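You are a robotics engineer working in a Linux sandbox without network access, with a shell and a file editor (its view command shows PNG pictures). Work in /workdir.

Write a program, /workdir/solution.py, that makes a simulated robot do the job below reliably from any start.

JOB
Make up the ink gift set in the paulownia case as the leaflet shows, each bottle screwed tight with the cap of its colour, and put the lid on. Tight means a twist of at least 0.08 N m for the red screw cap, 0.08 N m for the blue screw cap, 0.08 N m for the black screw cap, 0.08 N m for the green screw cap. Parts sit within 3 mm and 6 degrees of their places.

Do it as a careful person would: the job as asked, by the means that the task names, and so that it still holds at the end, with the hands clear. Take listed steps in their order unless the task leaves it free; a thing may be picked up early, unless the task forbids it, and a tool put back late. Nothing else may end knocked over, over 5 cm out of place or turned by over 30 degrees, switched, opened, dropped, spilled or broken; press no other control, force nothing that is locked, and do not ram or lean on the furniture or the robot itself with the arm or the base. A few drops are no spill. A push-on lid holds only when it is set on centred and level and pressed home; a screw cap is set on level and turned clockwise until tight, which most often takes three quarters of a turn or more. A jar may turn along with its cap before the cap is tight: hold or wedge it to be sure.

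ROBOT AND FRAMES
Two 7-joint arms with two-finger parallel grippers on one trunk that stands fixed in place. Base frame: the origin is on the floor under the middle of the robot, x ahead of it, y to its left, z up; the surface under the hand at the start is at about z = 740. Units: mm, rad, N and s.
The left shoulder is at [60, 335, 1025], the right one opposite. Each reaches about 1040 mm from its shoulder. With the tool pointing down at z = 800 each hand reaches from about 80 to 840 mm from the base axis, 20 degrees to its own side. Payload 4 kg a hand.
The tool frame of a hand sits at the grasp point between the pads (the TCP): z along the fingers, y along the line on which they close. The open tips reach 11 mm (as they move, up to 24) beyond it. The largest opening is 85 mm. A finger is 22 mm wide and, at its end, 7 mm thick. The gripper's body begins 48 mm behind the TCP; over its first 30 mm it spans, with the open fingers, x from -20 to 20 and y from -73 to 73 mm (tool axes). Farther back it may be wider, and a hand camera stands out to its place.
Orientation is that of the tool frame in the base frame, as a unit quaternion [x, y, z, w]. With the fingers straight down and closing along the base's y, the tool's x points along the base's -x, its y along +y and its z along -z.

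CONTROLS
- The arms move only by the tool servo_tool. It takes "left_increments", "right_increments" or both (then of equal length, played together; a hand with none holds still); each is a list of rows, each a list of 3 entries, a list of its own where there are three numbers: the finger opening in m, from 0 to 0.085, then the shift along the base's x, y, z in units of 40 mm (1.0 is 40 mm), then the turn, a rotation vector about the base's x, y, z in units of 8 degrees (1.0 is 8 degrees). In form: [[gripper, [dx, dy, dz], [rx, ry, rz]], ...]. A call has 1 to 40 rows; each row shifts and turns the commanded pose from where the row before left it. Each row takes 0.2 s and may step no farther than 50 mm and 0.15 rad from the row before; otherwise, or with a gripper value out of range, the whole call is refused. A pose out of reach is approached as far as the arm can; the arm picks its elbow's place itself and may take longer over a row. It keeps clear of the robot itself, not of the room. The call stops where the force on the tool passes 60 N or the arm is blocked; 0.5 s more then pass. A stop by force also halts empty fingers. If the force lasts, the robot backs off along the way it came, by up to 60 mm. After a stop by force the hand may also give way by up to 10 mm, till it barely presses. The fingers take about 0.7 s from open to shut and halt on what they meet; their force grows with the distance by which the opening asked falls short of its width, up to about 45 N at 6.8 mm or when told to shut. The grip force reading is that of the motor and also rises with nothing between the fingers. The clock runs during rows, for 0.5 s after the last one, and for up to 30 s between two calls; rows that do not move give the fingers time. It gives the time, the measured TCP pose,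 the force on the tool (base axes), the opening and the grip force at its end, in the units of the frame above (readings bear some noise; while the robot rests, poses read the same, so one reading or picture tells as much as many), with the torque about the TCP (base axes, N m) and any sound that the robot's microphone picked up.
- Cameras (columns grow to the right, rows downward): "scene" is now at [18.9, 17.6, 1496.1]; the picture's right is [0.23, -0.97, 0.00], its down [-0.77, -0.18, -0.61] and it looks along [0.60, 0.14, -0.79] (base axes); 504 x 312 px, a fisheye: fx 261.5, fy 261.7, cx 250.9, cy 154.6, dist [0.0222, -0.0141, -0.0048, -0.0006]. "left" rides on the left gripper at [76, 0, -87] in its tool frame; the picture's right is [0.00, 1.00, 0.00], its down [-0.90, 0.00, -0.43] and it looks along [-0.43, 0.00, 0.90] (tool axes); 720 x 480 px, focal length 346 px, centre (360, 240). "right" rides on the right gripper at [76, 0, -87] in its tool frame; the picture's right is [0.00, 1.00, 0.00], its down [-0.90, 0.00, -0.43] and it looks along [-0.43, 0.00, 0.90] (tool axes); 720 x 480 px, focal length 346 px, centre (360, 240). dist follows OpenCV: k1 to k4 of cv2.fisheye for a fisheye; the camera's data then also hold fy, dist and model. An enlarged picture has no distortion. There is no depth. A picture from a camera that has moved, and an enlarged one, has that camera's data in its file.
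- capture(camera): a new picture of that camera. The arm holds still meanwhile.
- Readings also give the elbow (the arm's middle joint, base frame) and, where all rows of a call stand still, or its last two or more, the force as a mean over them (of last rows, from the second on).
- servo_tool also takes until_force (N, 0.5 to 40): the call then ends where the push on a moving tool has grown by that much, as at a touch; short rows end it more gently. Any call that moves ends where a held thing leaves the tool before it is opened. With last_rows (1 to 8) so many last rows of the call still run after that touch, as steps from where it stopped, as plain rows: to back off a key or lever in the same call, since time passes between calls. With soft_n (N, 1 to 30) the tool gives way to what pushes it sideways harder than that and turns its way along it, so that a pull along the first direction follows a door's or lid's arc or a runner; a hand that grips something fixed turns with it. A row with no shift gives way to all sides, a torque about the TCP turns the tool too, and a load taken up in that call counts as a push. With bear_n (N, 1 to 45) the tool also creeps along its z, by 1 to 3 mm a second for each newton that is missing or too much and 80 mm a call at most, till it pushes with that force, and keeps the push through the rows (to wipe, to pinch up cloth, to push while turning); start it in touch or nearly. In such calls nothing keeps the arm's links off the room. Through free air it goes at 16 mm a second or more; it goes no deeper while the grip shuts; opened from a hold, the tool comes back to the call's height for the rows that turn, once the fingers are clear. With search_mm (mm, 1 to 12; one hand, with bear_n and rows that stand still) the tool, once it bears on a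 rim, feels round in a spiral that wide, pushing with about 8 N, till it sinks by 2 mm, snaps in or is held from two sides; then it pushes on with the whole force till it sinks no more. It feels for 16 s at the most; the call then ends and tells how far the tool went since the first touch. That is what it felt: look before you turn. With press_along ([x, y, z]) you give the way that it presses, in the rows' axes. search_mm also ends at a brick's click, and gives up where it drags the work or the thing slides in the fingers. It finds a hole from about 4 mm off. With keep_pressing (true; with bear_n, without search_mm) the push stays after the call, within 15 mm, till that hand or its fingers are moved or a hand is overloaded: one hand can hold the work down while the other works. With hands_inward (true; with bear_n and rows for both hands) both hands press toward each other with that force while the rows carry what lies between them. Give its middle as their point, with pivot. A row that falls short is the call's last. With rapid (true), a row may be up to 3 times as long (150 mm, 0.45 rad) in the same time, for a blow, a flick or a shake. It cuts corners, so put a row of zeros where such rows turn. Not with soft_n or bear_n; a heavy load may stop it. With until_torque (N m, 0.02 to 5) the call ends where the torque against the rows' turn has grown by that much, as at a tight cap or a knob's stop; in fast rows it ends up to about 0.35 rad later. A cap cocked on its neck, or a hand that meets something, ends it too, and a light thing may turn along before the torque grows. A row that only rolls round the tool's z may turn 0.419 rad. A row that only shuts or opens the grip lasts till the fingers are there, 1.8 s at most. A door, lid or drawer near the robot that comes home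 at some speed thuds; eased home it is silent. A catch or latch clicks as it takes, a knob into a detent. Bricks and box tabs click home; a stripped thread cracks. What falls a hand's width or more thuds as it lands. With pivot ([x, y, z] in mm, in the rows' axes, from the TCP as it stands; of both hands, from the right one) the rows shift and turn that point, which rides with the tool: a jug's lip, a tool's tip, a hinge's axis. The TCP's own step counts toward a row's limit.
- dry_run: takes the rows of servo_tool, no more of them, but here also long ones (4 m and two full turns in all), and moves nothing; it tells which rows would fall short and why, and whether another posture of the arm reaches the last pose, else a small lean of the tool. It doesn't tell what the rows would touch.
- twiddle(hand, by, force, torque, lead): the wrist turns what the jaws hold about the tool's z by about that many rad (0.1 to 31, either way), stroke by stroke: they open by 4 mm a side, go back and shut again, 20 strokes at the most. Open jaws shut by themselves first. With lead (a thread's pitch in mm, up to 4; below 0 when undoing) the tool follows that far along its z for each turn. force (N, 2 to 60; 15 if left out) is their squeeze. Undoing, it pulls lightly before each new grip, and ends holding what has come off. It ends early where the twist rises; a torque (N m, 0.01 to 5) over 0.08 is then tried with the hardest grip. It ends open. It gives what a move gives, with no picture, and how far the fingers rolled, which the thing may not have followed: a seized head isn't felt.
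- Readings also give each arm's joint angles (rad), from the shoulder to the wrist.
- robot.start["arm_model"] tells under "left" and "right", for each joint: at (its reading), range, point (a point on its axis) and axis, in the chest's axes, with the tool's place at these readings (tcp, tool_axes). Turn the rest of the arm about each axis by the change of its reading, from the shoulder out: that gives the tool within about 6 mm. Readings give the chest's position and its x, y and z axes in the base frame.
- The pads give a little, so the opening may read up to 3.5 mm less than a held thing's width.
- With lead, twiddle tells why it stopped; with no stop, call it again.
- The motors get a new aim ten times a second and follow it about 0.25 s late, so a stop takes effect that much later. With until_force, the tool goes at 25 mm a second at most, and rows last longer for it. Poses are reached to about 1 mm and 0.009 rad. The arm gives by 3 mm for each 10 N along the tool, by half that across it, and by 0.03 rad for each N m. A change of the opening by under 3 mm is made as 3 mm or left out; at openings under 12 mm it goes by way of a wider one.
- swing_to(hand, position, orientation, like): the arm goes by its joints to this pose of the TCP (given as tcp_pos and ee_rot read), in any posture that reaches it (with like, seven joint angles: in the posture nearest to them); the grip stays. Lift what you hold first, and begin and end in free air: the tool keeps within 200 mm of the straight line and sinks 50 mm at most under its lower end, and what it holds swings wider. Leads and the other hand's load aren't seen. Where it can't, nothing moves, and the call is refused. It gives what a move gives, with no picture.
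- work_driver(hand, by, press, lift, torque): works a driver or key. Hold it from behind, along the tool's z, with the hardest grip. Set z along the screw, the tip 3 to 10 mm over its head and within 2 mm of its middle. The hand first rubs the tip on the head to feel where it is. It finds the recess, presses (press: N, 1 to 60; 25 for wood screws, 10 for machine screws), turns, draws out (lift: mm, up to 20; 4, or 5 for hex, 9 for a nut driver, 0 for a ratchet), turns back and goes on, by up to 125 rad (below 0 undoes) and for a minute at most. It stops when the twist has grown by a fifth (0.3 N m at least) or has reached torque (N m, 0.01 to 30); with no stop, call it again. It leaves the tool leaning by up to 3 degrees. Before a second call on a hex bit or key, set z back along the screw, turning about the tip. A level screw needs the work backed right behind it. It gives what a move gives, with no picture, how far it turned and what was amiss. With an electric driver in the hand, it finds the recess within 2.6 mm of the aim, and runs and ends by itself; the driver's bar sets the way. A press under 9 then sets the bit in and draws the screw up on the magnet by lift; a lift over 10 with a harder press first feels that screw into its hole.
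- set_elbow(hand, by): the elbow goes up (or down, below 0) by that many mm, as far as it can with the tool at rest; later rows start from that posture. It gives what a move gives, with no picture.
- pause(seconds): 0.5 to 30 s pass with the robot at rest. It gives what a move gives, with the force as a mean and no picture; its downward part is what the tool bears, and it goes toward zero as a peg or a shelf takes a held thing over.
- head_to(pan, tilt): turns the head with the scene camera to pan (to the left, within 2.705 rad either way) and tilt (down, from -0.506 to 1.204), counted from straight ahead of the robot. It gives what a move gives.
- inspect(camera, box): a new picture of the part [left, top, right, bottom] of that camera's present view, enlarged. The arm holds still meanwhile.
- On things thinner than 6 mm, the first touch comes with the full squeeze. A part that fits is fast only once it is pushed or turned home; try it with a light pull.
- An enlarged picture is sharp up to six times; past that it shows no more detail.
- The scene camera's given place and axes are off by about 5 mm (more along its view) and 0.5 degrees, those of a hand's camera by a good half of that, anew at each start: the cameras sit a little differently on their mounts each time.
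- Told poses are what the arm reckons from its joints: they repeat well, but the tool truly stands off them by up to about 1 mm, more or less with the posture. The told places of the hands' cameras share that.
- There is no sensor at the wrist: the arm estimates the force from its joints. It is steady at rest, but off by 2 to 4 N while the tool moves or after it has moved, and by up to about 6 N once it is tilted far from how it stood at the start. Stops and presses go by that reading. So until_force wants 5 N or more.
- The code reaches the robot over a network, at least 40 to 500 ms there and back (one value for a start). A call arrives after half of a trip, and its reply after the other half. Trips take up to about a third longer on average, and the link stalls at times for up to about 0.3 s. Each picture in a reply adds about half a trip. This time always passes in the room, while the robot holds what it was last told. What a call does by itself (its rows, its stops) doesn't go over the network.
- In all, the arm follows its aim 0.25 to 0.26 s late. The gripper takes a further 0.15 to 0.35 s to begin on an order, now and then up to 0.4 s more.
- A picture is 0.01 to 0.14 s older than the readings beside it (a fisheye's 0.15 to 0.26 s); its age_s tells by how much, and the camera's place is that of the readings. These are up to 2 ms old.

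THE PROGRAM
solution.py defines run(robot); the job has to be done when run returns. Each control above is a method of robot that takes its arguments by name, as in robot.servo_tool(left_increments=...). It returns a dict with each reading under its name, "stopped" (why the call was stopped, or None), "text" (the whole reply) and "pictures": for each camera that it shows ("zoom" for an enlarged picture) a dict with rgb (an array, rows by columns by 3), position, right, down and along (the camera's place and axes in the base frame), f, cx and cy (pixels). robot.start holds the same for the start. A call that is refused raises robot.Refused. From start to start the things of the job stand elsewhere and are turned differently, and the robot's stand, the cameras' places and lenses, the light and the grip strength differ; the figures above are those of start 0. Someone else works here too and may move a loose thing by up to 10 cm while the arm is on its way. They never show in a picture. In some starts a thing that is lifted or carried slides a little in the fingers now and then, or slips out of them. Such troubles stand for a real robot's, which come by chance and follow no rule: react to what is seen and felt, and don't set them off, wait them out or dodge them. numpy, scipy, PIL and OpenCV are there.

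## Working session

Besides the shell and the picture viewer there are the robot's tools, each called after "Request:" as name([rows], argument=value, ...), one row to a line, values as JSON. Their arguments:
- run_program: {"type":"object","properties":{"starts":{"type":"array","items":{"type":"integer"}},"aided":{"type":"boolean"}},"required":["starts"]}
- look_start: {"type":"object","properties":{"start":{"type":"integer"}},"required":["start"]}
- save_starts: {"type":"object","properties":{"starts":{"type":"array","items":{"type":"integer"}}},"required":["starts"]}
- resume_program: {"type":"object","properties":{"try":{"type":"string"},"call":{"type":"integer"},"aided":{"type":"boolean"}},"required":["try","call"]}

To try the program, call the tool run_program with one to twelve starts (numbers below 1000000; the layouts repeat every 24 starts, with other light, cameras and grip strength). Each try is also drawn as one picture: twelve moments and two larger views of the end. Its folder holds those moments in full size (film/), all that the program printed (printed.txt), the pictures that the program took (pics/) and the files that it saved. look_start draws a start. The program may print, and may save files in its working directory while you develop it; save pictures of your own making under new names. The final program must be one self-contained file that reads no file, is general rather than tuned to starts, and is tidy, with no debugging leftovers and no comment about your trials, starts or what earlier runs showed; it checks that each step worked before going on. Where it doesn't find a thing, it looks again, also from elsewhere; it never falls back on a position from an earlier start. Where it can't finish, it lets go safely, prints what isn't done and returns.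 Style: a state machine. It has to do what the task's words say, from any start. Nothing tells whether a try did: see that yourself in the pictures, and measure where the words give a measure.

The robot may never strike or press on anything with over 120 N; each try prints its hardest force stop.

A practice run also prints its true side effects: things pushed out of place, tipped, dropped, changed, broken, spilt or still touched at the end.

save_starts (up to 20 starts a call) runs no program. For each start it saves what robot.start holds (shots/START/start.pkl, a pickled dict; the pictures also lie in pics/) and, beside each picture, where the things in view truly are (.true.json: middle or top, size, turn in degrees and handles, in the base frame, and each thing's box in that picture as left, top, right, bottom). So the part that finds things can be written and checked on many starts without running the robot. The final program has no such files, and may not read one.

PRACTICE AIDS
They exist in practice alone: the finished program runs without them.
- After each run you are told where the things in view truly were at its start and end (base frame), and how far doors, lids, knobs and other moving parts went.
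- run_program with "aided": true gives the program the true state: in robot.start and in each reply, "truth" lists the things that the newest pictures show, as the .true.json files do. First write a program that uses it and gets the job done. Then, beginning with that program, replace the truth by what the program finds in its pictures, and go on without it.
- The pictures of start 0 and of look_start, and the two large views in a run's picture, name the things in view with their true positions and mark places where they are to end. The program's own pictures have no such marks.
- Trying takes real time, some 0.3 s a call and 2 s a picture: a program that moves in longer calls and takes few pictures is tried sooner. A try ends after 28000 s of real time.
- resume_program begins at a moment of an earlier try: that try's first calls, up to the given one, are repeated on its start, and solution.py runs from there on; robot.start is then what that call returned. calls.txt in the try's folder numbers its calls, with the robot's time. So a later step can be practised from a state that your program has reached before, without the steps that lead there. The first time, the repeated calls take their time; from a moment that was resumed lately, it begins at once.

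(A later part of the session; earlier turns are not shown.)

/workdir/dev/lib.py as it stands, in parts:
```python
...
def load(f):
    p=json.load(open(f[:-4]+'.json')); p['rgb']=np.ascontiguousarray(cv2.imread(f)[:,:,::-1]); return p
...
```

```bash
cd /workdir; cat src/40_scene.py; python3 - <<'E'
import pickle
for r in ('023_start45','023_start46','023_start44'):
    f=open(f'runs/{r}/fits.pkl','rb'); last=None
    while True:
        try: d=pickle.load(f)
        except EOFError: break
        for t in d['truth'] or []:
            if t['name']=='gift glass pen':
                k={a:b for a,b in t.items() if a not in('box','name','boxes')}
                if k!=last: print(r,d['name'],d['views'][0][0],k)
                last=k
E
```

```text
# ---------------------------------------------------------------- the scene

def level_slack(shift, degrees):
    """The slack of a thing that stands on its foot."""
    return slack((shift, shift, 0.8), (0.1, 0.1, degrees))


class Scene:
    """What is known of the things on the table."""

    def __init__(self):
        self.case = Thing("case", CASE, PALE)
        self.rack = Thing("divider rack", RACK, ("beech", *WALNUT))
        self.rest = Thing("pen rest", REST, WALNUT)
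        self.leaflet = Thing("leaflet", LEAFLET, PALE)
        self.parts = parts_in_order()
        self.things = [self.case, self.rack, self.rest, self.leaflet, *self.parts]
        self.of_kind(PEN)[0].stand = self.rest

    def known(self, *left_out):
        return [thing for thing in self.things if thing.pose is not None and thing not in left_out]

    def others(self, *left_out):
        """The things that may be in the way. Packed short dividers count as part of the case."""
        return [thing for thing in self.known(*left_out) if not (thing.packed and thing.kind is SHORT_DIVIDER)]

    def solids(self, *left_out):
        return [(thing.shape, thing.pose) for thing in self.others(*left_out)]

    def of_kind(self, *kinds):
        return [thing for kind in kinds for thing in self.things if thing.kind is kind]

    def move_case(self, pose):
        """Notes where the case now stands, with all that is packed in it."""
        self.case.pose = upright(*pose[:2, 3], TABLE, yaw_of(pose))
        for part in self.packed():
            part.pose = self.case.pose @ part.place

    def packed(self):
        return [part for part in self.parts if part.packed]

    def pack(self, part):
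        part.packed = True
        self.case.kind = Kind(case_shape(sum(short.packed for short in self.of_kind(SHORT_DIVIDER))))
        self.case.colours = tuple({*self.case.colours, *part.colours})
        self.move_case(self.case.pose)

    def alike(self, thing):
        """The other things that have any of this one's colours, as solids."""
        return [(other.shape, other.pose) for other in self.known(thing) if {*other.colours} & {*thing.colours}]

    def candidates(self, thing, maps):
        """Places where the colours and the outline suggest the thing, as (view, merit, pose)."""
        return [(table_map.view, merit, pose) for table_map in maps for merit, pose
                in table_map.search(thing.shape.hull(), thing.colours, thing.kind.yaws(), self.alike(thing))[:3]]

    def locate(self, thing, maps):
        """Looks for a thing that stands on the table. Notes where, and tells whether it is there."""
        play = level_slack(9, 3 * thing.kind.sides)
        finds = []
        for view, merit, rough in self.candidates(thing, maps):
            for yaw in np.arange(0, 90, 22.5 if thing.kind is BOTTLE else 90) * DEG:
                pose, share = fit(thing.shape, rough @ upright(0, 0, 0, yaw), [view], play,
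                                  others=self.solids(thing))
                finds.append((merit * share ** 3, merit, share, pose))
        trace("locate", thing, sorted(finds, key=lambda find: -find[0]))
        finds = [find for find in finds if find[1] * find[2] > 0.12 and find[2] > 0.48]
        if finds:
            thing.pose = max(finds, key=lambda find: find[0])[3]
        return bool(finds)

    def locate_case(self, maps):
        """Looks for the case after it was moved, with all that is packed in it."""
        former = self.case.pose
        for part in self.packed():
            part.pose = None
        found = self.locate(self.case, maps)
        self.move_case(min((self.case.pose, self.case.pose @ HALF_TURN),
                           key=lambda pose: abs(yaw_of(inverse(former) @ pose))))
        return found

    def spot(self, thing, maps):
        """Looks anywhere for a patch that could be the thing, however it lies."""
        finds = Silhouette(thing, maps, self.known(thing)).best_poses(self.case.position, 650)
        trace("note", "spot", *[float(merit) for merit, _ in finds], *[pose for _, pose in finds[:1]])
        if finds:
            thing.pose = finds[0][1]
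        return bool(finds)

    def examine(self, thing, maps):
        """Finds how a thing lies, near where it is expected, from views of it from several sides."""
        shape, others, views = thing.shape, self.solids(thing), [table_map.view for table_map in maps]
        silhouette, finds = Silhouette(thing, maps, self.known(thing)), []
        play = slack(4, np.minimum(4 / silhouette.levers / DEG, 12))
        for merit, pose in silhouette.best_poses(thing.position, 220):
            if thing.kind is PEN:
                pose, share = tell_nib(views, pose), merit
            else:
                for _ in range(2):
                    pose, share = fit(shape, pose, views, play, pose @ frame(shape.middle()), others)
            weight = weight_of(shape, pose, share, views, others)
            trace("examine", thing, views, pose, share, weight, others, merit)
            finds.append((merit + weight / 80, share, pose))
        _, share, pose = max(finds, key=lambda find: find[0], default=(0, 0, None))
        if share > 0.45:
            thing.pose = pose @ UPSIDE_DOWN if thing.kind in DIVIDERS and pose[2, 2] < 0 else pose
        return share > 0.45

    def refine(self, thing, view, play, guess=None):
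        """Measures a thing anew near where it is expected. Tells whether it is there."""
        guess = thing.pose if guess is None else guess
        if thing.kind is PEN:
            (pose, share), least = glint_fit(view, guess, play * (0, 1, 0, 0, 0, 1)), 0.04
        else:
            pose, share = fit(thing.shape, guess, [view], play, frame(carry(guess, thing.shape.middle())),
                              self.solids(thing))
            least = 0.6 if tilt_of(guess) < FALLEN else 0.45
        trace("refine", thing, view, guess, pose, share, self.solids(thing))
        if share > least:
            thing.pose = pose
        return share > least

    def survey(self, maps):
        """Finds what stands on the table, the large things first. Gives those that it found."""
        found = [thing for thing in self.of_kind(LID, RACK, BED, REST)
                 if not thing.packed and self.locate(thing, maps)]
        if self.rack in found:
            found += self.fill_rack([table_map.view for table_map in maps])
        self.find_leaflet(maps)
        return found + [thing for thing in self.of_kind(BOTTLE, CUP, CAP)
                        if not thing.packed and self.locate(thing, maps)]

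    def find_leaflet(self, maps):
        """It stands behind the case; elsewhere the floor along the table's edges looks like its foot."""
        finds = [find for find in self.candidates(self.leaflet, maps)
                 if norm(find[2][:3, 3] - self.case.position - (350, 0, 0)) < 400]
        if finds:
            pose = max(finds, key=lambda find: find[1])[2]
            self.leaflet.pose = pose if pose[0, 1] > 0 else pose @ HALF_TURN

    def orient(self, thing, views):
        """Settles which way round a nearly symmetric thing stands."""
        others, fits = self.solids(thing), []
        for turn in (np.eye(4), HALF_TURN):
            pose, share = fit(thing.shape, thing.pose @ turn, views, level_slack(1.5, 1), others=others)
            fits.append((pose, weight_of(thing.shape, pose, share, views, others)))
        trace("orient", thing, fits)
        thing.pose = max(fits, key=lambda result: result[1])[0]

    def fill_rack(self, views):
        """Notes the dividers that stand in the slots of the rack, and gives them."""
        slots = [frame((0, 30, 8)), *(upright(x, -14, 8, 90 * DEG) for x in (-90, -30, 30, 90))]
        waiting = [(part, slot) for part, slot in zip(self.of_kind(*DIVIDERS), slots) if not part.packed]

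        def share(part, pose):
            return fit(part.shape, pose, views, level_slack(3, 1), others=[(RACK.shape, self.rack.pose)])[1]

        self.rack.pose = max((self.rack.pose, self.rack.pose @ HALF_TURN),
                             key=lambda rack: sum(share(part, rack @ slot) for part, slot in waiting))
        for part, slot in waiting:
            part.pose = self.rack.pose @ slot
        trace("note", "slots", *[float(share(part, part.pose)) for part, _ in waiting])
        return [part for part, _ in waiting]


023_start45 long divider 59 {'centre': [709.0, 2.0, 757.0], 'size': [10.0, 10.0, 158.0], 'yaw': -80.0, 'tilt': 88, 'foot_top_z': [749.0, 764.0]}
023_start45 case 308 {'centre': [571.0, 1.0, 804.0], 'size': [10.0, 10.0, 158.0], 'yaw': -101.0, 'tilt': 88, 'foot_top_z': [796.0, 812.0]}
023_start45 case 312 {'centre': [570.0, 0.0, 794.0], 'size': [10.0, 10.0, 158.0], 'yaw': -100.0, 'tilt': 88, 'foot_top_z': [786.0, 801.0]}
023_start45 case 325 {'centre': [569.0, 0.0, 767.0], 'size': [10.0, 10.0, 158.0], 'yaw': -1.0, 'tilt': 88, 'foot_top_z': [757.0, 777.0]}
023_start45 case 565 {'centre': [570.0, 1.0, 767.0], 'size': [10.0, 10.0, 158.0], 'yaw': -1.0, 'tilt': 88, 'foot_top_z': [757.0, 777.0]}
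023_start45 case 642 {'centre': [569.0, 0.0, 767.0], 'size': [10.0, 10.0, 158.0], 'yaw': -1.0, 'tilt': 88, 'foot_top_z': [757.0, 777.0]}
023_start45 case 707 {'centre': [570.0, 1.0, 767.0], 'size': [10.0, 10.0, 158.0], 'yaw': -1.0, 'tilt': 88, 'foot_top_z': [757.0, 777.0]}
023_start45 case 842 {'centre': [571.0, 1.0, 767.0], 'size': [10.0, 10.0, 158.0], 'yaw': -1.0, 'tilt': 88, 'foot_top_z': [757.0, 777.0]}
023_start45 black cap 894 {'centre': [572.0, 1.0, 767.0], 'size': [10.0, 10.0, 158.0], 'yaw': -1.0, 'tilt': 88, 'foot_top_z': [757.0, 777.0]}
023_start45 case 931 {'centre': [569.0, 1.0, 767.0], 'size': [10.0, 10.0, 158.0], 'yaw': -2.0, 'tilt': 88, 'foot_top_z': [757.0, 777.0]}
023_start45 case 1023 {'centre': [570.0, 1.0, 767.0], 'size': [10.0, 10.0, 158.0], 'yaw': -3.0, 'tilt': 88, 'foot_top_z': [757.0, 777.0]}
023_start45 lid 1154 {'centre': [571.0, 2.0, 767.0], 'size': [10.0, 10.0, 158.0], 'yaw': -3.0, 'tilt': 88, 'foot_top_z': [757.0, 777.0]}
023_start46 long divider 57 {'centre': [700.0, -42.0, 757.0], 'size': [10.0, 10.0, 158.0], 'yaw': -107.0, 'tilt': 88, 'foot_top_z': [749.0, 764.0]}
023_start46 case 295 {'centre': [624.0, 1.0, 804.0], 'size': [10.0, 10.0, 158.0], 'yaw': -83.0, 'tilt': 88, 'foot_top_z': [796.0, 811.0]}
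023_start46 case 299 {'centre': [624.0, 1.0, 794.0], 'size': [10.0, 10.0, 158.0], 'yaw': -84.0, 'tilt': 88, 'foot_top_z': [787.0, 802.0]}
023_start46 case 312 {'centre': [626.0, 2.0, 767.0], 'size': [10.0, 10.0, 158.0], 'yaw': -177.0, 'tilt': 88, 'foot_top_z': [757.0, 777.0]}
023_start46 case 382 {'centre': [626.0, 1.0, 767.0], 'size': [10.0, 10.0, 158.0], 'yaw': -177.0, 'tilt': 88, 'foot_top_z': [757.0, 777.0]}
023_start46 case 563 {'centre': [626.0, 2.0, 767.0], 'size': [10.0, 10.0, 158.0], 'yaw': -178.0, 'tilt': 88, 'foot_top_z': [757.0, 777.0]}
023_start46 case 607 {'centre': [627.0, 2.0, 767.0], 'size': [10.0, 10.0, 158.0], 'yaw': -178.0, 'tilt': 88, 'foot_top_z': [757.0, 777.0]}
023_start46 case 914 {'centre': [628.0, 1.0, 767.0], 'size': [10.0, 10.0, 158.0], 'yaw': -179.0, 'tilt': 88, 'foot_top_z': [757.0, 777.0]}
023_start46 case 932 {'centre': [629.0, 1.0, 767.0], 'size': [10.0, 10.0, 158.0], 'yaw': -179.0, 'tilt': 88, 'foot_top_z': [757.0, 777.0]}
023_start46 green cap 949 {'centre': [627.0, 2.0, 767.0], 'size': [10.0, 10.0, 158.0], 'yaw': -179.0, 'tilt': 88, 'foot_top_z': [757.0, 777.0]}
023_start46 case 980 {'centre': [628.0, 3.0, 767.0], 'size': [10.0, 10.0, 158.0], 'yaw': -179.0, 'tilt': 88, 'foot_top_z': [757.0, 777.0]}
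023_start46 case 1053 {'centre': [628.0, 2.0, 767.0], 'size': [10.0, 10.0, 158.0], 'yaw': -179.0, 'tilt': 88, 'foot_top_z': [757.0, 777.0]}
023_start46 lid 1178 {'centre': [628.0, 3.0, 767.0], 'size': [10.0, 10.0, 158.0], 'yaw': -179.0, 'tilt': 88, 'foot_top_z': [757.0, 777.0]}
023_start44 long divider 58 {'centre': [692.0, 5.0, 757.0], 'size': [10.0, 10.0, 158.0], 'yaw': -120.0, 'tilt': 88, 'foot_top_z': [749.0, 764.0]}
023_start44 case 317 {'centre': [575.0, 0.0, 805.0], 'size': [10.0, 10.0, 158.0], 'yaw': -91.0, 'tilt': 88, 'foot_top_z': [797.0, 812.0]}
023_start44 case 321 {'centre': [576.0, 0.0, 794.0], 'size': [10.0, 10.0, 158.0], 'yaw': -91.0, 'tilt': 88, 'foot_top_z': [786.0, 801.0]}
023_start44 case 333 {'centre': [575.0, 0.0, 767.0], 'size': [10.0, 10.0, 158.0], 'yaw': -90.0, 'tilt': 88, 'foot_top_z': [759.0, 775.0]}
023_start44 case 409 {'centre': [575.0, 1.0, 767.0], 'size': [10.0, 10.0, 158.0], 'yaw': -90.0, 'tilt': 88, 'foot_top_z': [759.0, 775.0]}
023_start44 case 464 {'centre': [575.0, 0.0, 767.0], 'size': [10.0, 10.0, 158.0], 'yaw': -90.0, 'tilt': 88, 'foot_top_z': [759.0, 775.0]}
023_start44 case 588 {'centre': [576.0, -1.0, 767.0], 'size': [10.0, 10.0, 158.0], 'yaw': -90.0, 'tilt': 88, 'foot_top_z': [759.0, 775.0]}
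023_start44 case 601 {'centre': [577.0, -1.0, 767.0], 'size': [10.0, 10.0, 158.0], 'yaw': -91.0, 'tilt': 88, 'foot_top_z': [759.0, 775.0]}
023_start44 red cap 608 {'centre': [577.0, 0.0, 767.0], 'size': [10.0, 10.0, 158.0], 'yaw': -91.0, 'tilt': 88, 'foot_top_z': [759.0, 775.0]}
023_start44 case 632 {'centre': [578.0, -1.0, 767.0], 'size': [10.0, 10.0, 158.0], 'yaw': -91.0, 'tilt': 88, 'foot_top_z': [759.0, 775.0]}
023_start44 case 660 {'centre': [579.0, -1.0, 767.0], 'size': [10.0, 10.0, 158.0], 'yaw': -91.0, 'tilt': 88, 'foot_top_z': [759.0, 775.0]}
023_start44 blue cap 695 {'centre': [579.0, -1.0, 767.0], 'size': [10.0, 10.0, 158.0], 'yaw': -90.0, 'tilt': 88, 'foot_top_z': [759.0, 775.0]}
023_start44 case 728 {'centre': [580.0, -1.0, 767.0], 'size': [10.0, 10.0, 158.0], 'yaw': -90.0, 'tilt': 88, 'foot_top_z': [759.0, 775.0]}
023_start44 case 740 {'centre': [580.0, -1.0, 767.0], 'size': [10.0, 10.0, 158.0], 'yaw': -91.0, 'tilt': 88, 'foot_top_z': [759.0, 775.0]}
023_start44 blue cap 747 {'centre': [581.0, -1.0, 767.0], 'size': [10.0, 10.0, 158.0], 'yaw': -91.0, 'tilt': 88, 'foot_top_z': [759.0, 775.0]}
023_start44 case 774 {'centre': [582.0, -1.0, 767.0], 'size': [10.0, 10.0, 158.0], 'yaw': -91.0, 'tilt': 88, 'foot_top_z': [759.0, 775.0]}
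023_start44 black cap 838 {'centre': [582.0, -1.0, 767.0], 'size': [10.0, 10.0, 158.0], 'yaw': -90.0, 'tilt': 88, 'foot_top_z': [759.0, 775.0]}
023_start44 case 872 {'centre': [583.0, -1.0, 767.0], 'size': [10.0, 10.0, 158.0], 'yaw': -90.0, 'tilt': 88, 'foot_top_z': [759.0, 775.0]}
023_start44 case 885 {'centre': [583.0, -2.0, 767.0], 'size': [10.0, 10.0, 158.0], 'yaw': -92.0, 'tilt': 88, 'foot_top_z': [759.0, 775.0]}
023_start44 black cap 893 {'centre': [583.0, -2.0, 767.0], 'size': [10.0, 10.0, 158.0], 'yaw': -91.0, 'tilt': 88, 'foot_top_z': [759.0, 775.0]}
023_start44 case 916 {'centre': [584.0, -1.0, 767.0], 'size': [10.0, 10.0, 158.0], 'yaw': -91.0, 'tilt': 88, 'foot_top_z': [759.0, 775.0]}
023_start44 green cap 982 {'centre': [584.0, -1.0, 767.0], 'size': [10.0, 10.0, 158.0], 'yaw': -90.0, 'tilt': 88, 'foot_top_z': [759.0, 775.0]}
023_start44 case 1012 {'centre': [585.0, -1.0, 767.0], 'size': [10.0, 10.0, 158.0], 'yaw': -90.0, 'tilt': 88, 'foot_top_z': [759.0, 775.0]}
023_start44 case 1026 {'centre': [585.0, -1.0, 767.0], 'size': [10.0, 10.0, 158.0], 'yaw': -91.0, 'tilt': 88, 'foot_top_z': [759.0, 775.0]}
023_start44 green cap 1035 {'centre': [586.0, -1.0, 767.0], 'size': [10.0, 10.0, 158.0], 'yaw': -91.0, 'tilt': 88, 'foot_top_z': [759.0, 775.0]}
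023_start44 cup 1124 {'centre': [586.0, -1.0, 767.0], 'size': [10.0, 10.0, 158.0], 'yaw': -90.0, 'tilt': 88, 'foot_top_z': [759.0, 775.0]}
023_start44 lid 1185 {'centre': [586.0, -1.0, 767.0], 'size': [10.0, 10.0, 158.0], 'yaw': -91.0, 'tilt': 88, 'foot_top_z': [759.0, 775.0]}
023_start44 lid 1195 {'centre': [586.0, 0.0, 767.0], 'size': [10.0, 10.0, 158.0], 'yaw': -91.0, 'tilt': 88, 'foot_top_z': [759.0, 775.0]}
```

```bash
cd /workdir; ls runs/023_start42/pics | awk -F_ '$1>=1080 && $1<=1300' | grep png | tr '\n' ' '; ls runs/023_start45/pics | grep png | tail -22| tr '\n' ' '; cat src/30_seeing.py
```

```text
1093_right.png 1095_zoom.png 1102_right.png 1122_right.png 1124_zoom.png 1127_right.png 1140_right.png 1142_zoom.png 1155_right.png 1159_zoom.png 1161_zoom.png 1163_zoom.png 1166_right.png 1170_zoom.png 1172_zoom.png 1174_zoom.png 1179_left.png 1183_left.png 1187_left.png 1189_zoom.png 1194_zoom.png 1196_zoom.png 1198_zoom.png 1201_right.png 1205_zoom.png 1207_zoom.png 1209_zoom.png 1214_left.png 1218_left.png 1222_left.png 1224_zoom.png 1229_left.png 1235_zoom.png 1237_zoom.png 1239_zoom.png 1242_right.png 1246_zoom.png 1248_zoom.png 1250_zoom.png 1255_left.png 1259_left.png 1263_left.png 1265_zoom.png 1269_zoom.png 1271_zoom.png 1273_zoom.png 1277_right.png 1281_zoom.png 1283_zoom.png 1285_zoom.png 1291_left.png 1295_left.png 1300_left.png 842_left.png 853_left.png 855_zoom.png 867_right.png 870_right.png 879_right.png 881_zoom.png 883_right.png 885_zoom.png 902_right.png 904_zoom.png 915_right.png 917_zoom.png 923_right.png 946_right.png 948_zoom.png 955_right.png 977_right.png 979_zoom.png 982_right.png 993_right.png 995_zoom.png # ---------------------------------------------------------------- seeing edges

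DIRECTIONS = 8
TRIALS = 60000


def slack(shift, degrees):
    """How far a pose may be off: along three axes and about them."""
    return np.r_[np.broadcast_to(shift, 3), np.broadcast_to(degrees, 3) * DEG]


def change(amounts):
    return frame(amounts[:3], amounts[3:])


class View:
    """A picture, the place of its camera, and what may stand in its way as (shape, pose)."""

    def __init__(self, picture, camera_error, hiders):
        axes = np.c_[picture["right"], picture["down"], picture["along"]]
        self.told = frame(picture["position"], rotvec_of(axes))
        self.pose = self.told @ camera_error
        self.focal, self.centre = picture["f"], np.array([picture["cx"], picture["cy"]]) - 0.5
        self.image = cv2.GaussianBlur(np.asarray(picture["rgb"], np.float32), (0, 0), 0.7)
        self.hiders = list(hiders)

    @property
    def eye(self):
        return self.pose[:3, 3]

    def project(self, points, camera=None):
        ahead = carry(inverse(self.pose if camera is None else camera), points)
        return self.centre + self.focal * ahead[..., :2] / np.maximum(ahead[..., 2:], 1.0)

    def sample(self, pixels):
        return cv2.remap(self.image, pixels.astype(np.float32), None, cv2.INTER_CUBIC,
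                         borderMode=cv2.BORDER_REPLICATE)

    def shows(self, points, others=(), margin=1.0):
        """Which points lie in the picture with nothing known in front of them."""
        pixels = self.project(points)
        shown = ((pixels > 4) & (pixels < np.array(self.image.shape[1::-1]) - 5)).all(1)
        for shape, pose in [*self.hiders, *others]:
            back = inverse(pose)
            shown[shown] = ~shape.hides(carry(back, points[shown]), carry(back, self.eye), margin)
        return shown

    def outline(self, shape, pose, others):
        """The shape's edge points in view, their pixels, and the directions across the edges."""
        points, tangents = shape.edges(carry(inverse(pose), self.eye))
        shown = self.shows(carry(pose, points), others)
        points, tangents = points[shown], tangents[shown]
        pixels = self.project(carry(pose, points))
        along = unit(self.project(carry(pose, points + 0.1 * tangents)) - pixels)
        return points, pixels, along[:, ::-1] * (1, -1)

    def edge_maps(self):
        """For each direction, how clearly an edge runs across it at each pixel, from 0 to 1."""
        light = cv2.GaussianBlur(self.image.mean(2), (0, 0), 3) + 25
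        slopes = [cv2.Sobel(self.image, cv2.CV_32F, *order, scale=1 / 8) for order in ((1, 0), (0, 1))]
        xx, xy, yy = (np.einsum("ijk,ijk->ij", a, b) / light ** 2
                      for a, b in itertools.combinations_with_replacement(slopes, 2))
        maps = []
        for angle in np.arange(DIRECTIONS) * 2 * np.pi / DIRECTIONS:
            across = (xx - yy) * float(np.cos(angle)) + 2 * xy * float(np.sin(angle))
            strength = np.sqrt(np.maximum(cv2.GaussianBlur(across, (0, 0), 1.0), 0))
            maps.append(strength / (strength + 0.08))
        return np.pad(np.stack(maps)[:, 1:-1, 1:-1], ((0, 0), (1, 1), (1, 1)))

    def edginess(self, pixels, normals):
        direction = np.rint(np.arctan2(normals[..., 1], normals[..., 0]) / np.pi * DIRECTIONS).astype(int)
        spots = np.clip(np.rint(pixels), 0, np.array(self.image.shape[1::-1]) - 1).astype(np.int32)
        return self.edge_maps[direction % DIRECTIONS, spots[..., 1], spots[..., 0]]


class Match:
    """The edges found in one view within `reach` pixels of those of a shape."""

    def __init__(self, view, shape, pose, reach, others=()):
        self.view = view
        self.grain = max(1.0, 0.55 * view.focal / norm(pose[:3, 3] - view.eye))
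        self.points, self.pixels, self.normals = view.outline(shape, pose, others)
        self.found = np.zeros(len(self.points), bool)
        if not len(self.points):
            return
        steps = spread(reach + 1, 0.5)
        lines = self.pixels[:, None] + steps[:, None] * self.normals[:, None]
        along = self.normals[:, None, ::-1] * (1, -1)
        profile = np.mean([view.sample(lines + side * along) for side in range(-2, 3)], 0)
        slope = norm(profile[:, 2:] - profile[:, :-2]) / (profile.mean((1, 2))[:, None] + 25)
        before, middle, after = slope[:, :-2], slope[:, 1:-1], slope[:, 2:]
        peak = (middle >= before) & (middle > after) & (middle > 0.035)
        merit = peak * np.sqrt(middle) * np.exp(-(steps[2:-2] / reach) ** 2)
        offset = steps[2:-2] + 0.25 * (after - before) / np.maximum(2 * middle - before - after, 1e-6)
        self.found = peak.any(1)
        offset = np.take_along_axis(offset, merit.argmax(1)[:, None], 1)
        self.pixels = self.pixels + self.found[:, None] * offset * self.normals

    def errors(self, pose, camera=None):
        """How far the edges are off, in pixels or, where those are finer, in half millimetres."""
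        off = self.view.project(carry(pose, self.points), camera) - self.pixels
        return (off * self.normals).sum(1)[self.found] / self.grain


def settle(errors, guess):
    """Least squares that discounts outliers. Each unknown is expected within -1 and 1."""
    same = np.eye(len(guess))
    for _ in range(3):
        error = errors(guess)
        slope = np.stack([errors(guess + step) - error for step in 1e-3 * same]) / 1e-3
        weighed = slope / (1 + (error / 0.6) ** 2)
        guess = guess - np.linalg.solve(weighed @ slope.T + 4 * same, weighed @ error + 4 * guess)
    return guess


def borne_out(matches, pose):
    """The share of the edges in view that the pictures show at this pose."""
    agreement = sum(np.exp(-match.errors(pose) ** 4).sum() for match in matches)
    return agreement / max(sum(len(match.points) for match in matches), 12)


def rough_fits(shape, placed, views, others):
    """Tries poses all over the slack; yields the best few that differ, as shares of the slack."""
    outlines = [view.outline(shape, placed(np.zeros(6)), others) for view in views]
    drifts = [np.stack([view.project(carry(placed(step), points))
                        - view.project(carry(placed(-step), points)) for step in np.eye(6) / 2])
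              for view, (points, _, _) in zip(views, outlines)]
    drift = np.concatenate(drifts, 1).reshape(6, -1)
    squares, ways = np.linalg.eigh(2 * drift @ drift.T / max(drift.shape[1], 1))
    sweeps, spans = np.sqrt(np.abs(squares)), np.abs(ways).sum(0)
    step = 1.5
    while np.prod(2 * (sweeps * spans // step) + 1) > TRIALS:
        step *= 1.05
    spots = grid(*[np.arange(-count, count + 1) for count in sweeps * spans // step]) * step
    trials = spots / np.maximum(sweeps, 1e-9) @ ways.T
    spots, trials = (values[np.abs(trials).max(1) < 1.05] for values in (spots, trials))
    merit = sum(view.edginess(pixels[::2] + np.tensordot(trials, drift[:, ::2], 1), normals[::2]).sum(1)
                for view, (_, pixels, normals), drift in zip(views, outlines, drifts))
    merit = (merit + 1e-6) * (1 - 0.03 * norm(trials) ** 2)
    worthwhile = 0.8 * merit.max()
    for _ in range(5):
        best = merit.argmax()
        if merit[best] > worthwhile:
            yield trials[best]
        merit[norm(spots - spots[best]) < max(4, 1.8 * step)] = 0


def fit(shape, pose, views, play, pivot=None, others=()):
    """Lays the shape's edges on those in the views, moving it within `play` in the pivot's axes.

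    Gives the pose and the share of its edges in view that the pictures bear out.
    """
    pivot = pose if pivot is None else pivot
    offset = inverse(pivot) @ pose

    def placed(shares):
        return pivot @ change(shares * play) @ offset

    def errors(shares):
        moved = placed(shares)
        return np.concatenate([match.errors(moved) for match in matches])

    results = []
    for shares in (np.zeros(6), *rough_fits(shape, placed, views, others)):
        for reach in (4, 3, 2, 2):
            matches = [Match(view, shape, placed(shares), reach, others) for view in views]
            shares = settle(errors, shares)
        results.append((placed(shares), borne_out(matches, placed(shares))))
    return max(results, key=lambda result: result[1])


def weight_of(shape, pose, share, views, others):
    """How many more of the edges in view speak for a fitted pose than against it."""
    return (2 * share - 1) * sum(len(view.outline(shape, pose, others)[0]) for view in views)


def register(view, shape, pose, others):
    """Corrects the place of a view's camera by a thing whose pose is known."""
    seen, share = fit(shape, pose, [view], slack((3, 3, 1.5), 0.15), others=others)
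    trace("note", "register", inverse(pose) @ seen, float(share))
    view.pose = pose @ inverse(seen) @ view.pose


def calibrate(views, case):
    """Finds how a camera sits on its mount, and the case, from views of it from several sides."""
    shape, mount, stand = CASE.shape, slack(7, 0.7), slack((30, 30, 0.1), (0.01, 0.01, 4))
    fits = [fit(shape, case, [view], slack((20, 20, 8), (0.5, 0.5, 2))) for view in views]
    matches = [Match(view, shape, pose, 2) for view, (pose, _) in zip(views, fits)]

    def errors(shares):
        error, moved = change(shares[:6] * mount), case @ change(shares[6:] * stand)
        return np.concatenate([match.errors(moved, match.view.told @ error) for match in matches])

    best = np.zeros(12)
    for leniency in (10, 3, 1):
        best = settle(lambda shares: errors(shares) / leniency, best)
    share = (np.abs(errors(best)) < 1).sum() / max(sum(len(match.points) for match in matches), 100)
    return change(best[:6] * mount), case @ change(best[6:] * stand), share
```

```bash
cd /workdir; cat src/35_colours.py src/37_marks.py; cat dev/lib.py
```

```text
# ---------------------------------------------------------------- seeing colours
# A tone is red over green, blue over green and brightness: logarithms, counted from the table's.

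COLOURS = {  # typical tone, its scatter
    "table": ((0.0, 0.0, -0.05), (0.06, 0.06, 0.3)),
    "black": ((0.1, -0.14, -0.75), (0.08, 0.08, 0.4)),
    "white": ((0.11, -0.15, 0.4), (0.06, 0.06, 0.35)),
    "red": ((1.1, -0.17, -0.05), (0.35, 0.09, 0.45)),
    "green": ((-0.4, -0.62, -0.2), (0.25, 0.2, 0.45)),
    "blue": ((-0.15, 0.42, -0.15), (0.25, 0.17, 0.45)),
    "wine": ((0.95, 0.09, -0.65), (0.25, 0.09, 0.35)),
    "pale wood": ((0.23, -0.32, 0.55), (0.07, 0.08, 0.4)),
    "shaded pale wood": ((0.27, -0.39, -0.25), (0.05, 0.07, 0.35)),
    "beech": ((0.39, -0.48, 0.25), (0.07, 0.1, 0.35)),
    "walnut": ((0.48, -0.43, -0.3), (0.09, 0.09, 0.38)),
    "shaded walnut": ((0.49, -0.55, -0.9), (0.09, 0.16, 0.3)),
}
TABLE_X, TABLE_Y = (200.0, 980.0), (-700.0, 720.0)


def disc(radius):
    return cv2.getStructuringElement(cv2.MORPH_ELLIPSE, (2 * radius + 1,) * 2)


def tones(colours):
    logs = np.log(np.maximum(colours, 0) + 8)
    return np.stack([logs[..., 0] - logs[..., 1], logs[..., 2] - logs[..., 1], logs.mean(-1)], -1)


def table_tone(view):
    """The table is the bluest of what fills much of the picture."""
    points = grid(np.arange(*TABLE_X, 12), np.arange(*TABLE_Y, 12), [TABLE])
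    pixels = np.vstack([view.project(points[view.shows(points)]), view.centre])
    tone = tones(view.sample(pixels[None])[0])
    blueness = tone[:, 1] - tone[:, 0]
    return np.median(tone[blueness > np.percentile(blueness, 85) - 0.2], 0)


def likeness(view, pixels):
    """For each colour, how surely the pixels are of it."""
    tone = tones(view.sample(pixels)) - table_tone(view)
    odds = {name: (1 + (((tone - typical) / scatter) ** 2).sum(-1) / 6) ** -5
            for name, (typical, scatter) in COLOURS.items()}
    total = sum(odds.values()) + 1e-3
    return {name: (odd / total).astype(np.float32) for name, odd in odds.items()}


def glitter(view, pixels):
    """How much denser small bright dots lie at the pixels than around them, up to 1."""
    light = np.log(view.image.mean(2) + 30)
    lines = [cv2.line(np.zeros((9, 9), np.uint8), (x, 0), (8 - x, 8), 1) for x in range(0, 9, 2)]
    smooth = np.max([cv2.morphologyEx(light, cv2.MORPH_OPEN, way) for line in lines for way in (line, line.T)], 0)
    near, far = (cv2.GaussianBlur(np.clip(20 * (light - smooth) - 0.5, 0, 1), (0, 0), blur) for blur in (2.5, 10))
    return cv2.remap(1.5 * (near - far) / (near + far + 0.04), np.float32(pixels), None, cv2.INTER_LINEAR)


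class TableMap:
    """The colours of one view, laid out on the table as seen from above."""

    STEP = 2.5

    def __init__(self, view):
        self.view = view
        axes = np.arange(*TABLE_X, self.STEP), np.arange(*TABLE_Y, self.STEP)
        points = grid(*axes, [TABLE])
        self.points = points.reshape(*map(len, axes), 3)
        self.shown = view.shows(points).reshape(self.points.shape[:2])
        self.colours = {name: layer * self.shown
                        for name, layer in likeness(view, view.project(self.points)).items()}

    def patches(self, colours, known):
        """How surely each spot has one of the colours and shows none of the known things."""
        own = sum(self.colours[colour] for colour in colours)
        patchy = own > 0.1
        own[patchy] *= self.view.shows(self.points[patchy], known, margin=3)
        return own

    def gain(self, colours, known):
        """How much each spot speaks for a thing of the colours, or against it. Clear glass has none."""
        if not colours:
            return np.float32(glitter(self.view, self.view.project(self.points)) * self.shown - 0.15)
        foreign = 1 - sum(self.colours[colour] for colour in colours)
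        return self.patches(colours, known) - 0.35 * foreign * self.shown - 0.4 * self.colours["table"] - 0.05

    def behind(self, layer, points):
        """A layer's values where the lines of sight through the points meet the table."""
        eye = self.view.eye
        spots = eye[:2] + (points[..., :2] - eye[:2]) * (eye[2] - TABLE) / np.maximum(eye[2] - points[..., 2:], 1)
        cells = (spots - self.points[0, 0, :2]) / self.STEP
        return cv2.remap(layer, np.float32(cells[..., 1]), np.float32(cells[..., 0]), cv2.INTER_LINEAR)

    def stencils(self, hull, place, yaws):
        """For each yaw, weights for the inside of a thing's outline and for a band around it."""
        eye = self.view.eye - place
        hulls = np.stack([carry(upright(0, 0, 0, yaw), hull) for yaw in yaws])
        outlines = (eye + (hulls - eye) * eye[2] / (eye[2] - hulls[..., 2:]))[..., 1::-1] / self.STEP
        half = int(np.abs(outlines).max()) + 5
        stencils = []
        for outline in outlines:
            inside = np.zeros((2 * half + 1,) * 2, np.uint8)
            cv2.fillConvexPoly(inside, cv2.convexHull(np.rint(outline + half).astype(np.int32)), 1)
            near, far = (cv2.dilate(inside, disc(radius)) for radius in (1, 4))
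            stencils.append([np.float32(mask / mask.sum()) for mask in (inside, far - near)])
        return stencils, half

    def search(self, hull, colours, yaws, known):
        """Where patches of the colours, other than the known ones, have the outline of the hull.

        Gives (merit, pose), the best first.
        """
        own = self.patches(colours, known)
        layers = own, (self.colours["table"] + 1 - own) / 2
        patches = cv2.morphologyEx(np.uint8(own > 0.4), cv2.MORPH_CLOSE, disc(2))
        _, _, boxes, middles = cv2.connectedComponentsWithStats(patches)
        least = 0.3 * cv2.contourArea(cv2.convexHull(np.float32(hull[:, :2] / self.STEP)))
        finds = []
        for (column, row, width, height, area), middle in zip(boxes[1:], middles[1:].astype(int)):
            if area < least:
                continue
            stencils, half = self.stencils(hull, self.points[middle[1], middle[0]], yaws)
            window = np.s_[row:row + height + 2 * half, column:column + width + 2 * half]
            inside, around = (np.pad(layer, half)[window] for layer in layers)
            merits = np.stack([cv2.matchTemplate(inside, inner, cv2.TM_CCORR)
                               * cv2.matchTemplate(around, outer, cv2.TM_CCORR) for inner, outer in stencils])
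            places = self.points[row:row + height, column:column + width]
            for _ in range(2):
                turn, down, right = best = np.unravel_index(merits.argmax(), merits.shape)
                finds.append((merits[best], upright(*places[down, right], yaws[turn])))
                merits[:, norm(places - places[down, right]) < np.ptp(hull[:, 1])] = 0
        return sorted((find for find in finds if find[0] > 0.1), key=lambda find: -find[0])


def surface_of(shape, count, random):
    """Points spread evenly over a shape's hull, and the normals there."""
    hull = ConvexHull(shape.hull())
    corners = hull.points[hull.simplices]
    areas = np.cumsum(norm(np.cross(corners[:, 1] - corners[:, 0], corners[:, 2] - corners[:, 0])))
    faces = np.searchsorted(areas, (np.arange(count) + 0.5) / count * areas[-1])
    return np.einsum("ij,ijk->ik", random.dirichlet((1, 1, 1), count), corners[faces]), hull.equations[faces, :3]


class Relief:
    """The height of the table and of the things that stand on it."""

    def __init__(self, solids):
        self.corner = np.array([TABLE_X[0], TABLE_Y[0]])
        self.heights = np.full((int(np.ptp(TABLE_Y)), int(np.ptp(TABLE_X))), TABLE, np.float32)
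        pieces = [carry(pose, piece) for shape, pose in solids for piece in shape.pieces()]
        for piece in sorted(pieces, key=lambda piece: piece[:, 2].max()):
            cv2.fillConvexPoly(self.heights, cv2.convexHull(np.int32(piece[:, :2] - self.corner)), piece[:, 2].max())

    def gaps(self, points):
        """How far the points are over it."""
        return points[..., 2] - cv2.remap(self.heights, np.float32(points[..., :2] - self.corner), None,
                                          cv2.INTER_NEAREST, borderMode=cv2.BORDER_REPLICATE)


class Silhouette:
    """Judges any pose of a thing by how it covers patches of its colours and rests on what is there."""

    def __init__(self, thing, maps, others):
        self.maps, self.middle, self.random = maps, thing.shape.middle(), np.random.default_rng(0)
        self.hull = thing.shape.hull() - self.middle
        sizes = np.ptp(self.hull, axis=0)
        self.levers = np.sqrt(sizes @ sizes - sizes ** 2) / 2
        self.relief = Relief([(other.shape, other.pose) for other in others])
        self.sights = unit(self.random.normal(size=(300, 3)))
        edges = [np.stack(thing.shape.edges(self.middle + 300 * sight)) for sight in self.sights]
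        self.edges = np.stack([edge[:, np.arange(64 * edge.any()) * edge.shape[1] // 64] for edge in edges], 1)
        self.edges[0] -= self.middle
        self.faces = []
        for shape, colours in thing.kind.marks or [(thing.shape, None)]:
            colours = colours or thing.colours
            alike = [(other.shape, other.pose) for other in others if {*other.colours} <= {*colours}]
            points, normals = surface_of(shape, 150, self.random)
            self.faces.append((points - self.middle, normals, [table_map.gain(colours, alike) for table_map in maps]))

    def merits(self, places, turns):
        """Near 1 for each view that a pose fits. Places are of the middle, and get lifted out of the table."""
        back = turns.inv().as_matrix()
        places[:, 2] = np.maximum(places[:, 2], TABLE - (self.hull @ back)[..., 2].min(1))
        merits, floating = 0, np.inf
        for points, normals, gains in self.faces:
            points = places[:, None] + points @ back
            gaps = self.relief.gaps(points)
            floating = np.minimum(floating, np.maximum(gaps.min(1), 0))
            for table_map, gain in zip(self.maps, gains):
                facing = np.abs(turns.apply(unit(table_map.view.eye - places), inverse=True) @ normals.T)
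                merits += 2 * (facing * np.where(gaps > -4, table_map.behind(gain, points), -0.1)).mean(1)
        merits /= len(self.faces)
        if self.edges.size:
            edginess = sum(self.edginess(table_map.view, places, back) - 0.15 for table_map in self.maps)
            merits += edginess * np.clip(2 + 5 * merits / len(self.maps), 0, 3)
        return merits - floating / 200

    def edginess(self, view, places, back):
        """For each pose, how clearly the view shows edges along those of the thing."""
        sights = (np.einsum("ijk,ik->ij", back, view.eye - places) @ self.sights.T).argmax(1)
        offsets, tangents = self.edges[:, sights] @ back
        pixels = view.project(places[:, None] + offsets)
        along = view.project(places[:, None] + offsets + tangents) - pixels
        return view.edginess(pixels, along[..., ::-1] * (1, -1)).mean(1)

    def seeds(self, near, radius, count):
        """Places on the lines of sight to the patches around a point."""
        places = []
        for table_map, gain in zip(self.maps, self.faces[-1][2]):
            spots = table_map.points[(gain > 0.3) & (norm(table_map.points[..., :2] - near[:2]) < radius)]
            if len(spots):
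                spots = self.random.choice(spots, count // len(self.maps))
                rays = table_map.view.eye - spots
                places.append(spots + rays / rays[:, 2:] * self.random.uniform(-10, 70, (len(spots), 1)))
        return np.vstack([near + self.random.normal(0, 30, (count // 4, 3)), *places])

    def climb(self, places, lying, level):
        """Climbs from the places to the best pose that lies that way, level or not. Gives merit and pose."""
        top = lying.apply(UP, inverse=True)
        turning = (np.abs(top) if level else 1) / self.levers
        turns = Rotation.from_rotvec(self.random.uniform(-np.pi, np.pi, (len(places), 1)) * UP) * lying
        merits = self.merits(places, turns)
        for step, climbers in zip(np.geomspace(10, 0.5, 30), np.geomspace(150, 4, 30).astype(int)):
            parents = np.repeat(np.argsort(-merits)[:climbers], 600 // climbers).reshape(climbers, -1)
            moves = self.random.normal(0, step, (*parents.shape, 6)) * self.random.integers(0, 2, (*parents.shape, 6))
            moves[:, 0] = 0
            places = (places[parents] + moves[..., :3]).reshape(-1, 3)
            turns = turns[parents.ravel()] * Rotation.from_rotvec(moves[..., 3:].reshape(-1, 3) * turning)
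            leans = norm(turns.apply(top) - UP)
            merits = (self.merits(places, turns) - 0.3 * leans - (leans > 0.9)).reshape(parents.shape)
            best = merits.argmax(1) + np.arange(climbers) * parents.shape[1]
            places, turns, merits = places[best], turns[best], merits.max(1)
        best = merits.argmax()
        return merits[best], frame(places[best], turns[best].as_rotvec()) @ frame(-self.middle)

    def best_poses(self, near, radius):
        """The best pose around a point for each side that the thing may lie on, as (merit, pose)."""
        finds = [self.climb(self.seeds(near, radius, 6000), Rotation.from_rotvec(np.array(tip) * 90 * DEG), level)
                 for tip in ((0, 0, 0), (1, 0, 0), (2, 0, 0), (3, 0, 0), (0, 1, 0)) for level in (True, False)]
        least = max(0.08, 0.6 * max(merit for merit, _ in finds))
        return sorted((find for find in finds if find[0] > least), key=lambda find: -find[0])


def glint_fit(view, pose, play):
    """Lays the glass pen's glints and its pale outline on the picture. Gives the pose and how well the glints fit."""
    step = 0.5
    along, across = np.meshgrid(spread(90, step), spread(8, step))
    body = np.abs(across) <= np.interp(along, (-79, -78, 17, 34, 44, 61, 80, 81), (-1, 2, 4, 5, 3.5, 4, 1, -1))
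    patterns = [np.float32(mask / mask.sum() - ~mask / (~mask).sum()) for mask in (body & (abs(along - 31) > 14), body)]
    shifts = spread(round(play[0]), step), spread(round(play[1]), step)
    strip = np.meshgrid(spread(90 + shifts[0][-1], step), spread(8 + shifts[1][-1], step), [PEN_AXIS])
    results = []
    for yaw in spread(play[5], 0.6 * DEG):
        trial = pose @ upright(0, 0, 0, yaw)
        points = carry(trial, np.concatenate(strip, -1))
        light = tones(view.sample(view.project(points)))[..., 2]
        shown = view.shows(points.reshape(-1, 3)).reshape(light.shape)
        merits = []
        for pattern, span in zip(patterns, ((1, 9), (25, 1))):
            bright = np.clip(cv2.morphologyEx(light, cv2.MORPH_TOPHAT, np.ones(span)) / 0.13, 0, 1) ** 2
            bright = cv2.blur(np.float32(np.where(shown, bright - 0.12, 0)), (9, 1))
            merits.append(cv2.matchTemplate(bright, pattern, cv2.TM_CCORR))
        _, merit, _, (x, y) = cv2.minMaxLoc(sum(merits))
        results.append((merit, trial @ frame((shifts[0][x], shifts[1][y], 0)), float(merits[0][y, x])))
    return max(results, key=lambda result: result[0])[1:]


# ---------------------------------------------------------------- telling front from back

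def groove_evidence(view, pose):
    """Above zero where the long divider's front shows its grooves."""
    edginess = []
    for aside in (0, 12):
        lines = Shape()
        for groove in GROOVES:
            lines.posts(both(2.8, groove + aside), [-2.5], (2, 28), 8)
        _, pixels, normals = view.outline(lines, pose, ())
        edginess.append(view.edginess(pixels, normals).sum() / max(len(pixels), 1))
    return edginess[0] - edginess[1] - 0.1


def label_evidence(view, pose):
    """Above zero where the bottle's front shows its label."""
    points = carry(pose, grid(spread(13, 1), [-21.6], np.arange(10, 25)))
    colours = likeness(view, view.project(points)[None])
    return sum(colours[name] for name in PALE).mean() - 0.1


def brand_evidence(view, pose):
    """Above zero where the lid's brand mark is on its right, so that it reads from the front."""
    busy = []
    for middle in (85, -85):
        points = carry(pose, np.concatenate(np.meshgrid(middle + spread(32, 1), spread(36, 1), [38]), -1))
        light = tones(view.sample(view.project(points)))[..., 2]
        strokes = cv2.morphologyEx(light, cv2.MORPH_BLACKHAT, np.ones((1, 7)))
        busy.append(strokes.ravel()[view.shows(points.reshape(-1, 3))].sum())
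    return (busy[0] - busy[1]) / (sum(busy) + 1e-6)


def tell_nib(views, pose):
    """The pose of the pen with that axis, with its nib at the end where the glints show it."""
    middle, along = carry(pose, PEN_AXIS * UP), pose[:3, 0]
    poses = [frame(middle) @ axes_from(np.cross(UP, way * along), UP) @ frame(-PEN_AXIS * UP) for way in (1, -1)]
    fits = max(([glint_fit(view, pose, slack((8, 2, 0), 1)) for view in views] for pose in poses),
               key=lambda fits: sum(merit for _, merit in fits))
    pose = max(fits, key=lambda result: result[1])[0]
    return pose @ frame((np.median([(inverse(pose) @ other)[0, 3] for other, _ in fits]), 0, 0))


def front_evidence(view, kind, pose):
    """Above zero where the thing's front faces the camera, or where it has no front."""
    test = {LONG_DIVIDER: groove_evidence, BOTTLE: label_evidence}.get(kind)
    return test(view, pose) if test else 1.0


# offline helpers: loads the sources and stored pictures
import glob,json,os,time,sys
for _f in sorted(glob.glob('/workdir/src/*.py')): exec(compile(open(_f).read(),_f,'exec'))
np.set_printoptions(precision=2,suppress=True,linewidth=170)
def load(f):
    p=json.load(open(f[:-4]+'.json')); p['rgb']=np.ascontiguousarray(cv2.imread(f)[:,:,::-1]); return p
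_M=np.eye(4); _a=np.radians(25.5); _M[:3,:3]=np.c_[[0,1,0],[-np.cos(_a),0,-np.sin(_a)],[-np.sin(_a),0,np.cos(_a)]]; _M[:3,3]=[76.3,0,-86.4]
def view_of(f,opening=12,err=np.eye(4)):
    v=View(load(f),err,[]); v.file=f
    if v.told[2,3]<1400: v.tool=v.told@inverse(_M); v.hiders=[(gripper_shape(opening),v.tool)]
    return v
def canvas(v,k=2,gamma=0.75):
    return cv2.resize((255*(np.clip(v.image[:,:,::-1],0,255)/255.)**gamma).astype(np.uint8),None,fx=k,fy=k,interpolation=cv2.INTER_CUBIC)
def dots(im,px,k,col,r=1):
    for u in px: cv2.circle(im,tuple(int(round(((x+.5)*k-.5)*16)) for x in np.clip(u,-1e4,1e4)),int(16*r),col,-1,cv2.LINE_AA,4)
def overlay(v,shape,pose,k=2,im=None,others=()):
    im=canvas(v,k) if im is None else im
    m=Match(v,shape,pose,2,others); px=v.project(carry(pose,m.points)); ok=m.found.copy(); ok[m.found]=np.abs(m.errors(pose))<1
    dots(im,px[ok],k,(0,255,0)); dots(im,px[~ok],k,(0,0,255)); return im
def six(p): return np.r_[p[:3,3],rotvec_of(p)/DEG]
def xyw(p): return np.r_[p[:3,3],yaw_of(p)/DEG]
def truth(k):
    T={}
    for c in ('scene','left','right'):
        for t in json.load(open(f'/workdir/shots/{k}/pics/000_{c}.true.json'))['things']:
            n=t['name']
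            if n=='short divider': n+=str(t['centre'])
            T[n]=upright(*t['centre'][:2],t['foot_top_z'][0],t['yaw']*DEG)
    if 'long divider' in T: T['rack']=T['long divider']@frame((0,-30,-8))
    if 'gift glass pen' in T: T['rest']=T['gift glass pen']@frame((-9,0,0)); T['rest'][2,3]=740
    return T
import pickle
def trace(*a): pass
def _shape(b,c):
    s=Shape(); s.boxes,s.cylinders=b,c; return s
def _solids(o): return [(_shape(b,c),p) for b,c,p in o]
def records(run,tags=None,name=''):
    out=[]; f=open(f'/workdir/runs/{run}/fits.pkl','rb'); last=None
    while True:
        try: r=pickle.load(f)
        except EOFError: break
        if tags and r['tag'] not in tags or name not in r['name']: continue
        key=(r['tag'],r['name'],r['views'][0][0])
        if key==last: out[-1]['poses'].append(r['pose']); continue
        last=key; r['run']=run; r['poses']=[r['pose']]; r['others']=_solids(r['others']); out.append(r)
    return out
@functools.lru_cache(None)
def picfiles(run):
    calls=[int(l.split()[0]) for l in open(f'/workdir/runs/{run}/calls.txt') if 'capture' in l or 'inspect' in l]
    fs=sorted((f for f in glob.glob(f'/workdir/runs/{run}/pics/*.png') if '/000_' not in f),key=lambda f:int(os.path.basename(f).split('_')[0]))
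    assert len(fs)==len(calls),(len(fs),len(calls)); return dict(zip(calls,fs))
def rviews(r):
    vs=[]
    for call,pose,h in r['views']:
        f=picfiles(r['run'])[call]
        v=View(load(f),np.eye(4),_solids(h)); v.pose=pose; v.file=f; vs.append(v)
        for i,(s,p) in enumerate(v.hiders):
            if len(s.boxes)>8: o=2*min(abs(s.boxes[0][:,1])); v.hiders[i]=((hand_shape if s.cylinders else gripper_shape)(o),p)
    return vs
def kind_of(name): return {t.name:t.kind for t in Scene().things}[name]
def terr(r,pose):
    h=kind_of(r['name']).shape.hull(); c=carry(pose,(h.min(0)+h.max(0))/2)
    t=min(r['truth'],key=lambda t:norm(np.array(t['centre'])-c)); return c-t['centre'],t
def crop(v,shape,pose,others=(),size=300,pad=12,draw=True):
    px=v.project(carry(pose,shape.hull())); c=(px.min(0)+px.max(0))/2; h=np.ptp(px,axis=0).max()/2+pad; k=size/2/h
    A=np.array([[k,0,size/2-k*c[0]],[0,k,size/2-k*c[1]]])
    im=cv2.warpAffine((255*(np.clip(v.image[:,:,::-1],0,255)/255.)**0.65).astype(np.uint8),A,(size,size),flags=cv2.INTER_CUBIC)
    if draw:
        m=Match(v,shape,pose,2,others); p=v.project(carry(pose,m.points))@A[:,:2].T+A[:,2]; ok=m.found.copy(); ok[m.found]=np.abs(m.errors(pose))<1
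        for u,o in zip(p,ok): cv2.circle(im,tuple(int(x*16) for x in u),20,(0,255,0) if o else (255,0,255),-1,cv2.LINE_AA,4)
    return im
def sheet(ims,cols,name='a'):
    ims=list(ims)+[np.zeros_like(ims[0])]*(-len(ims)%cols)
    cv2.imwrite(f'/workdir/view/{name}.jpg',np.vstack([np.hstack(ims[i:i+cols]) for i in range(0,len(ims),cols)]))
def pmap(f,xs):
    import multiprocessing as mp
    with mp.get_context('fork').Pool(os.cpu_count()) as p: return p.map(f,xs,1)
```

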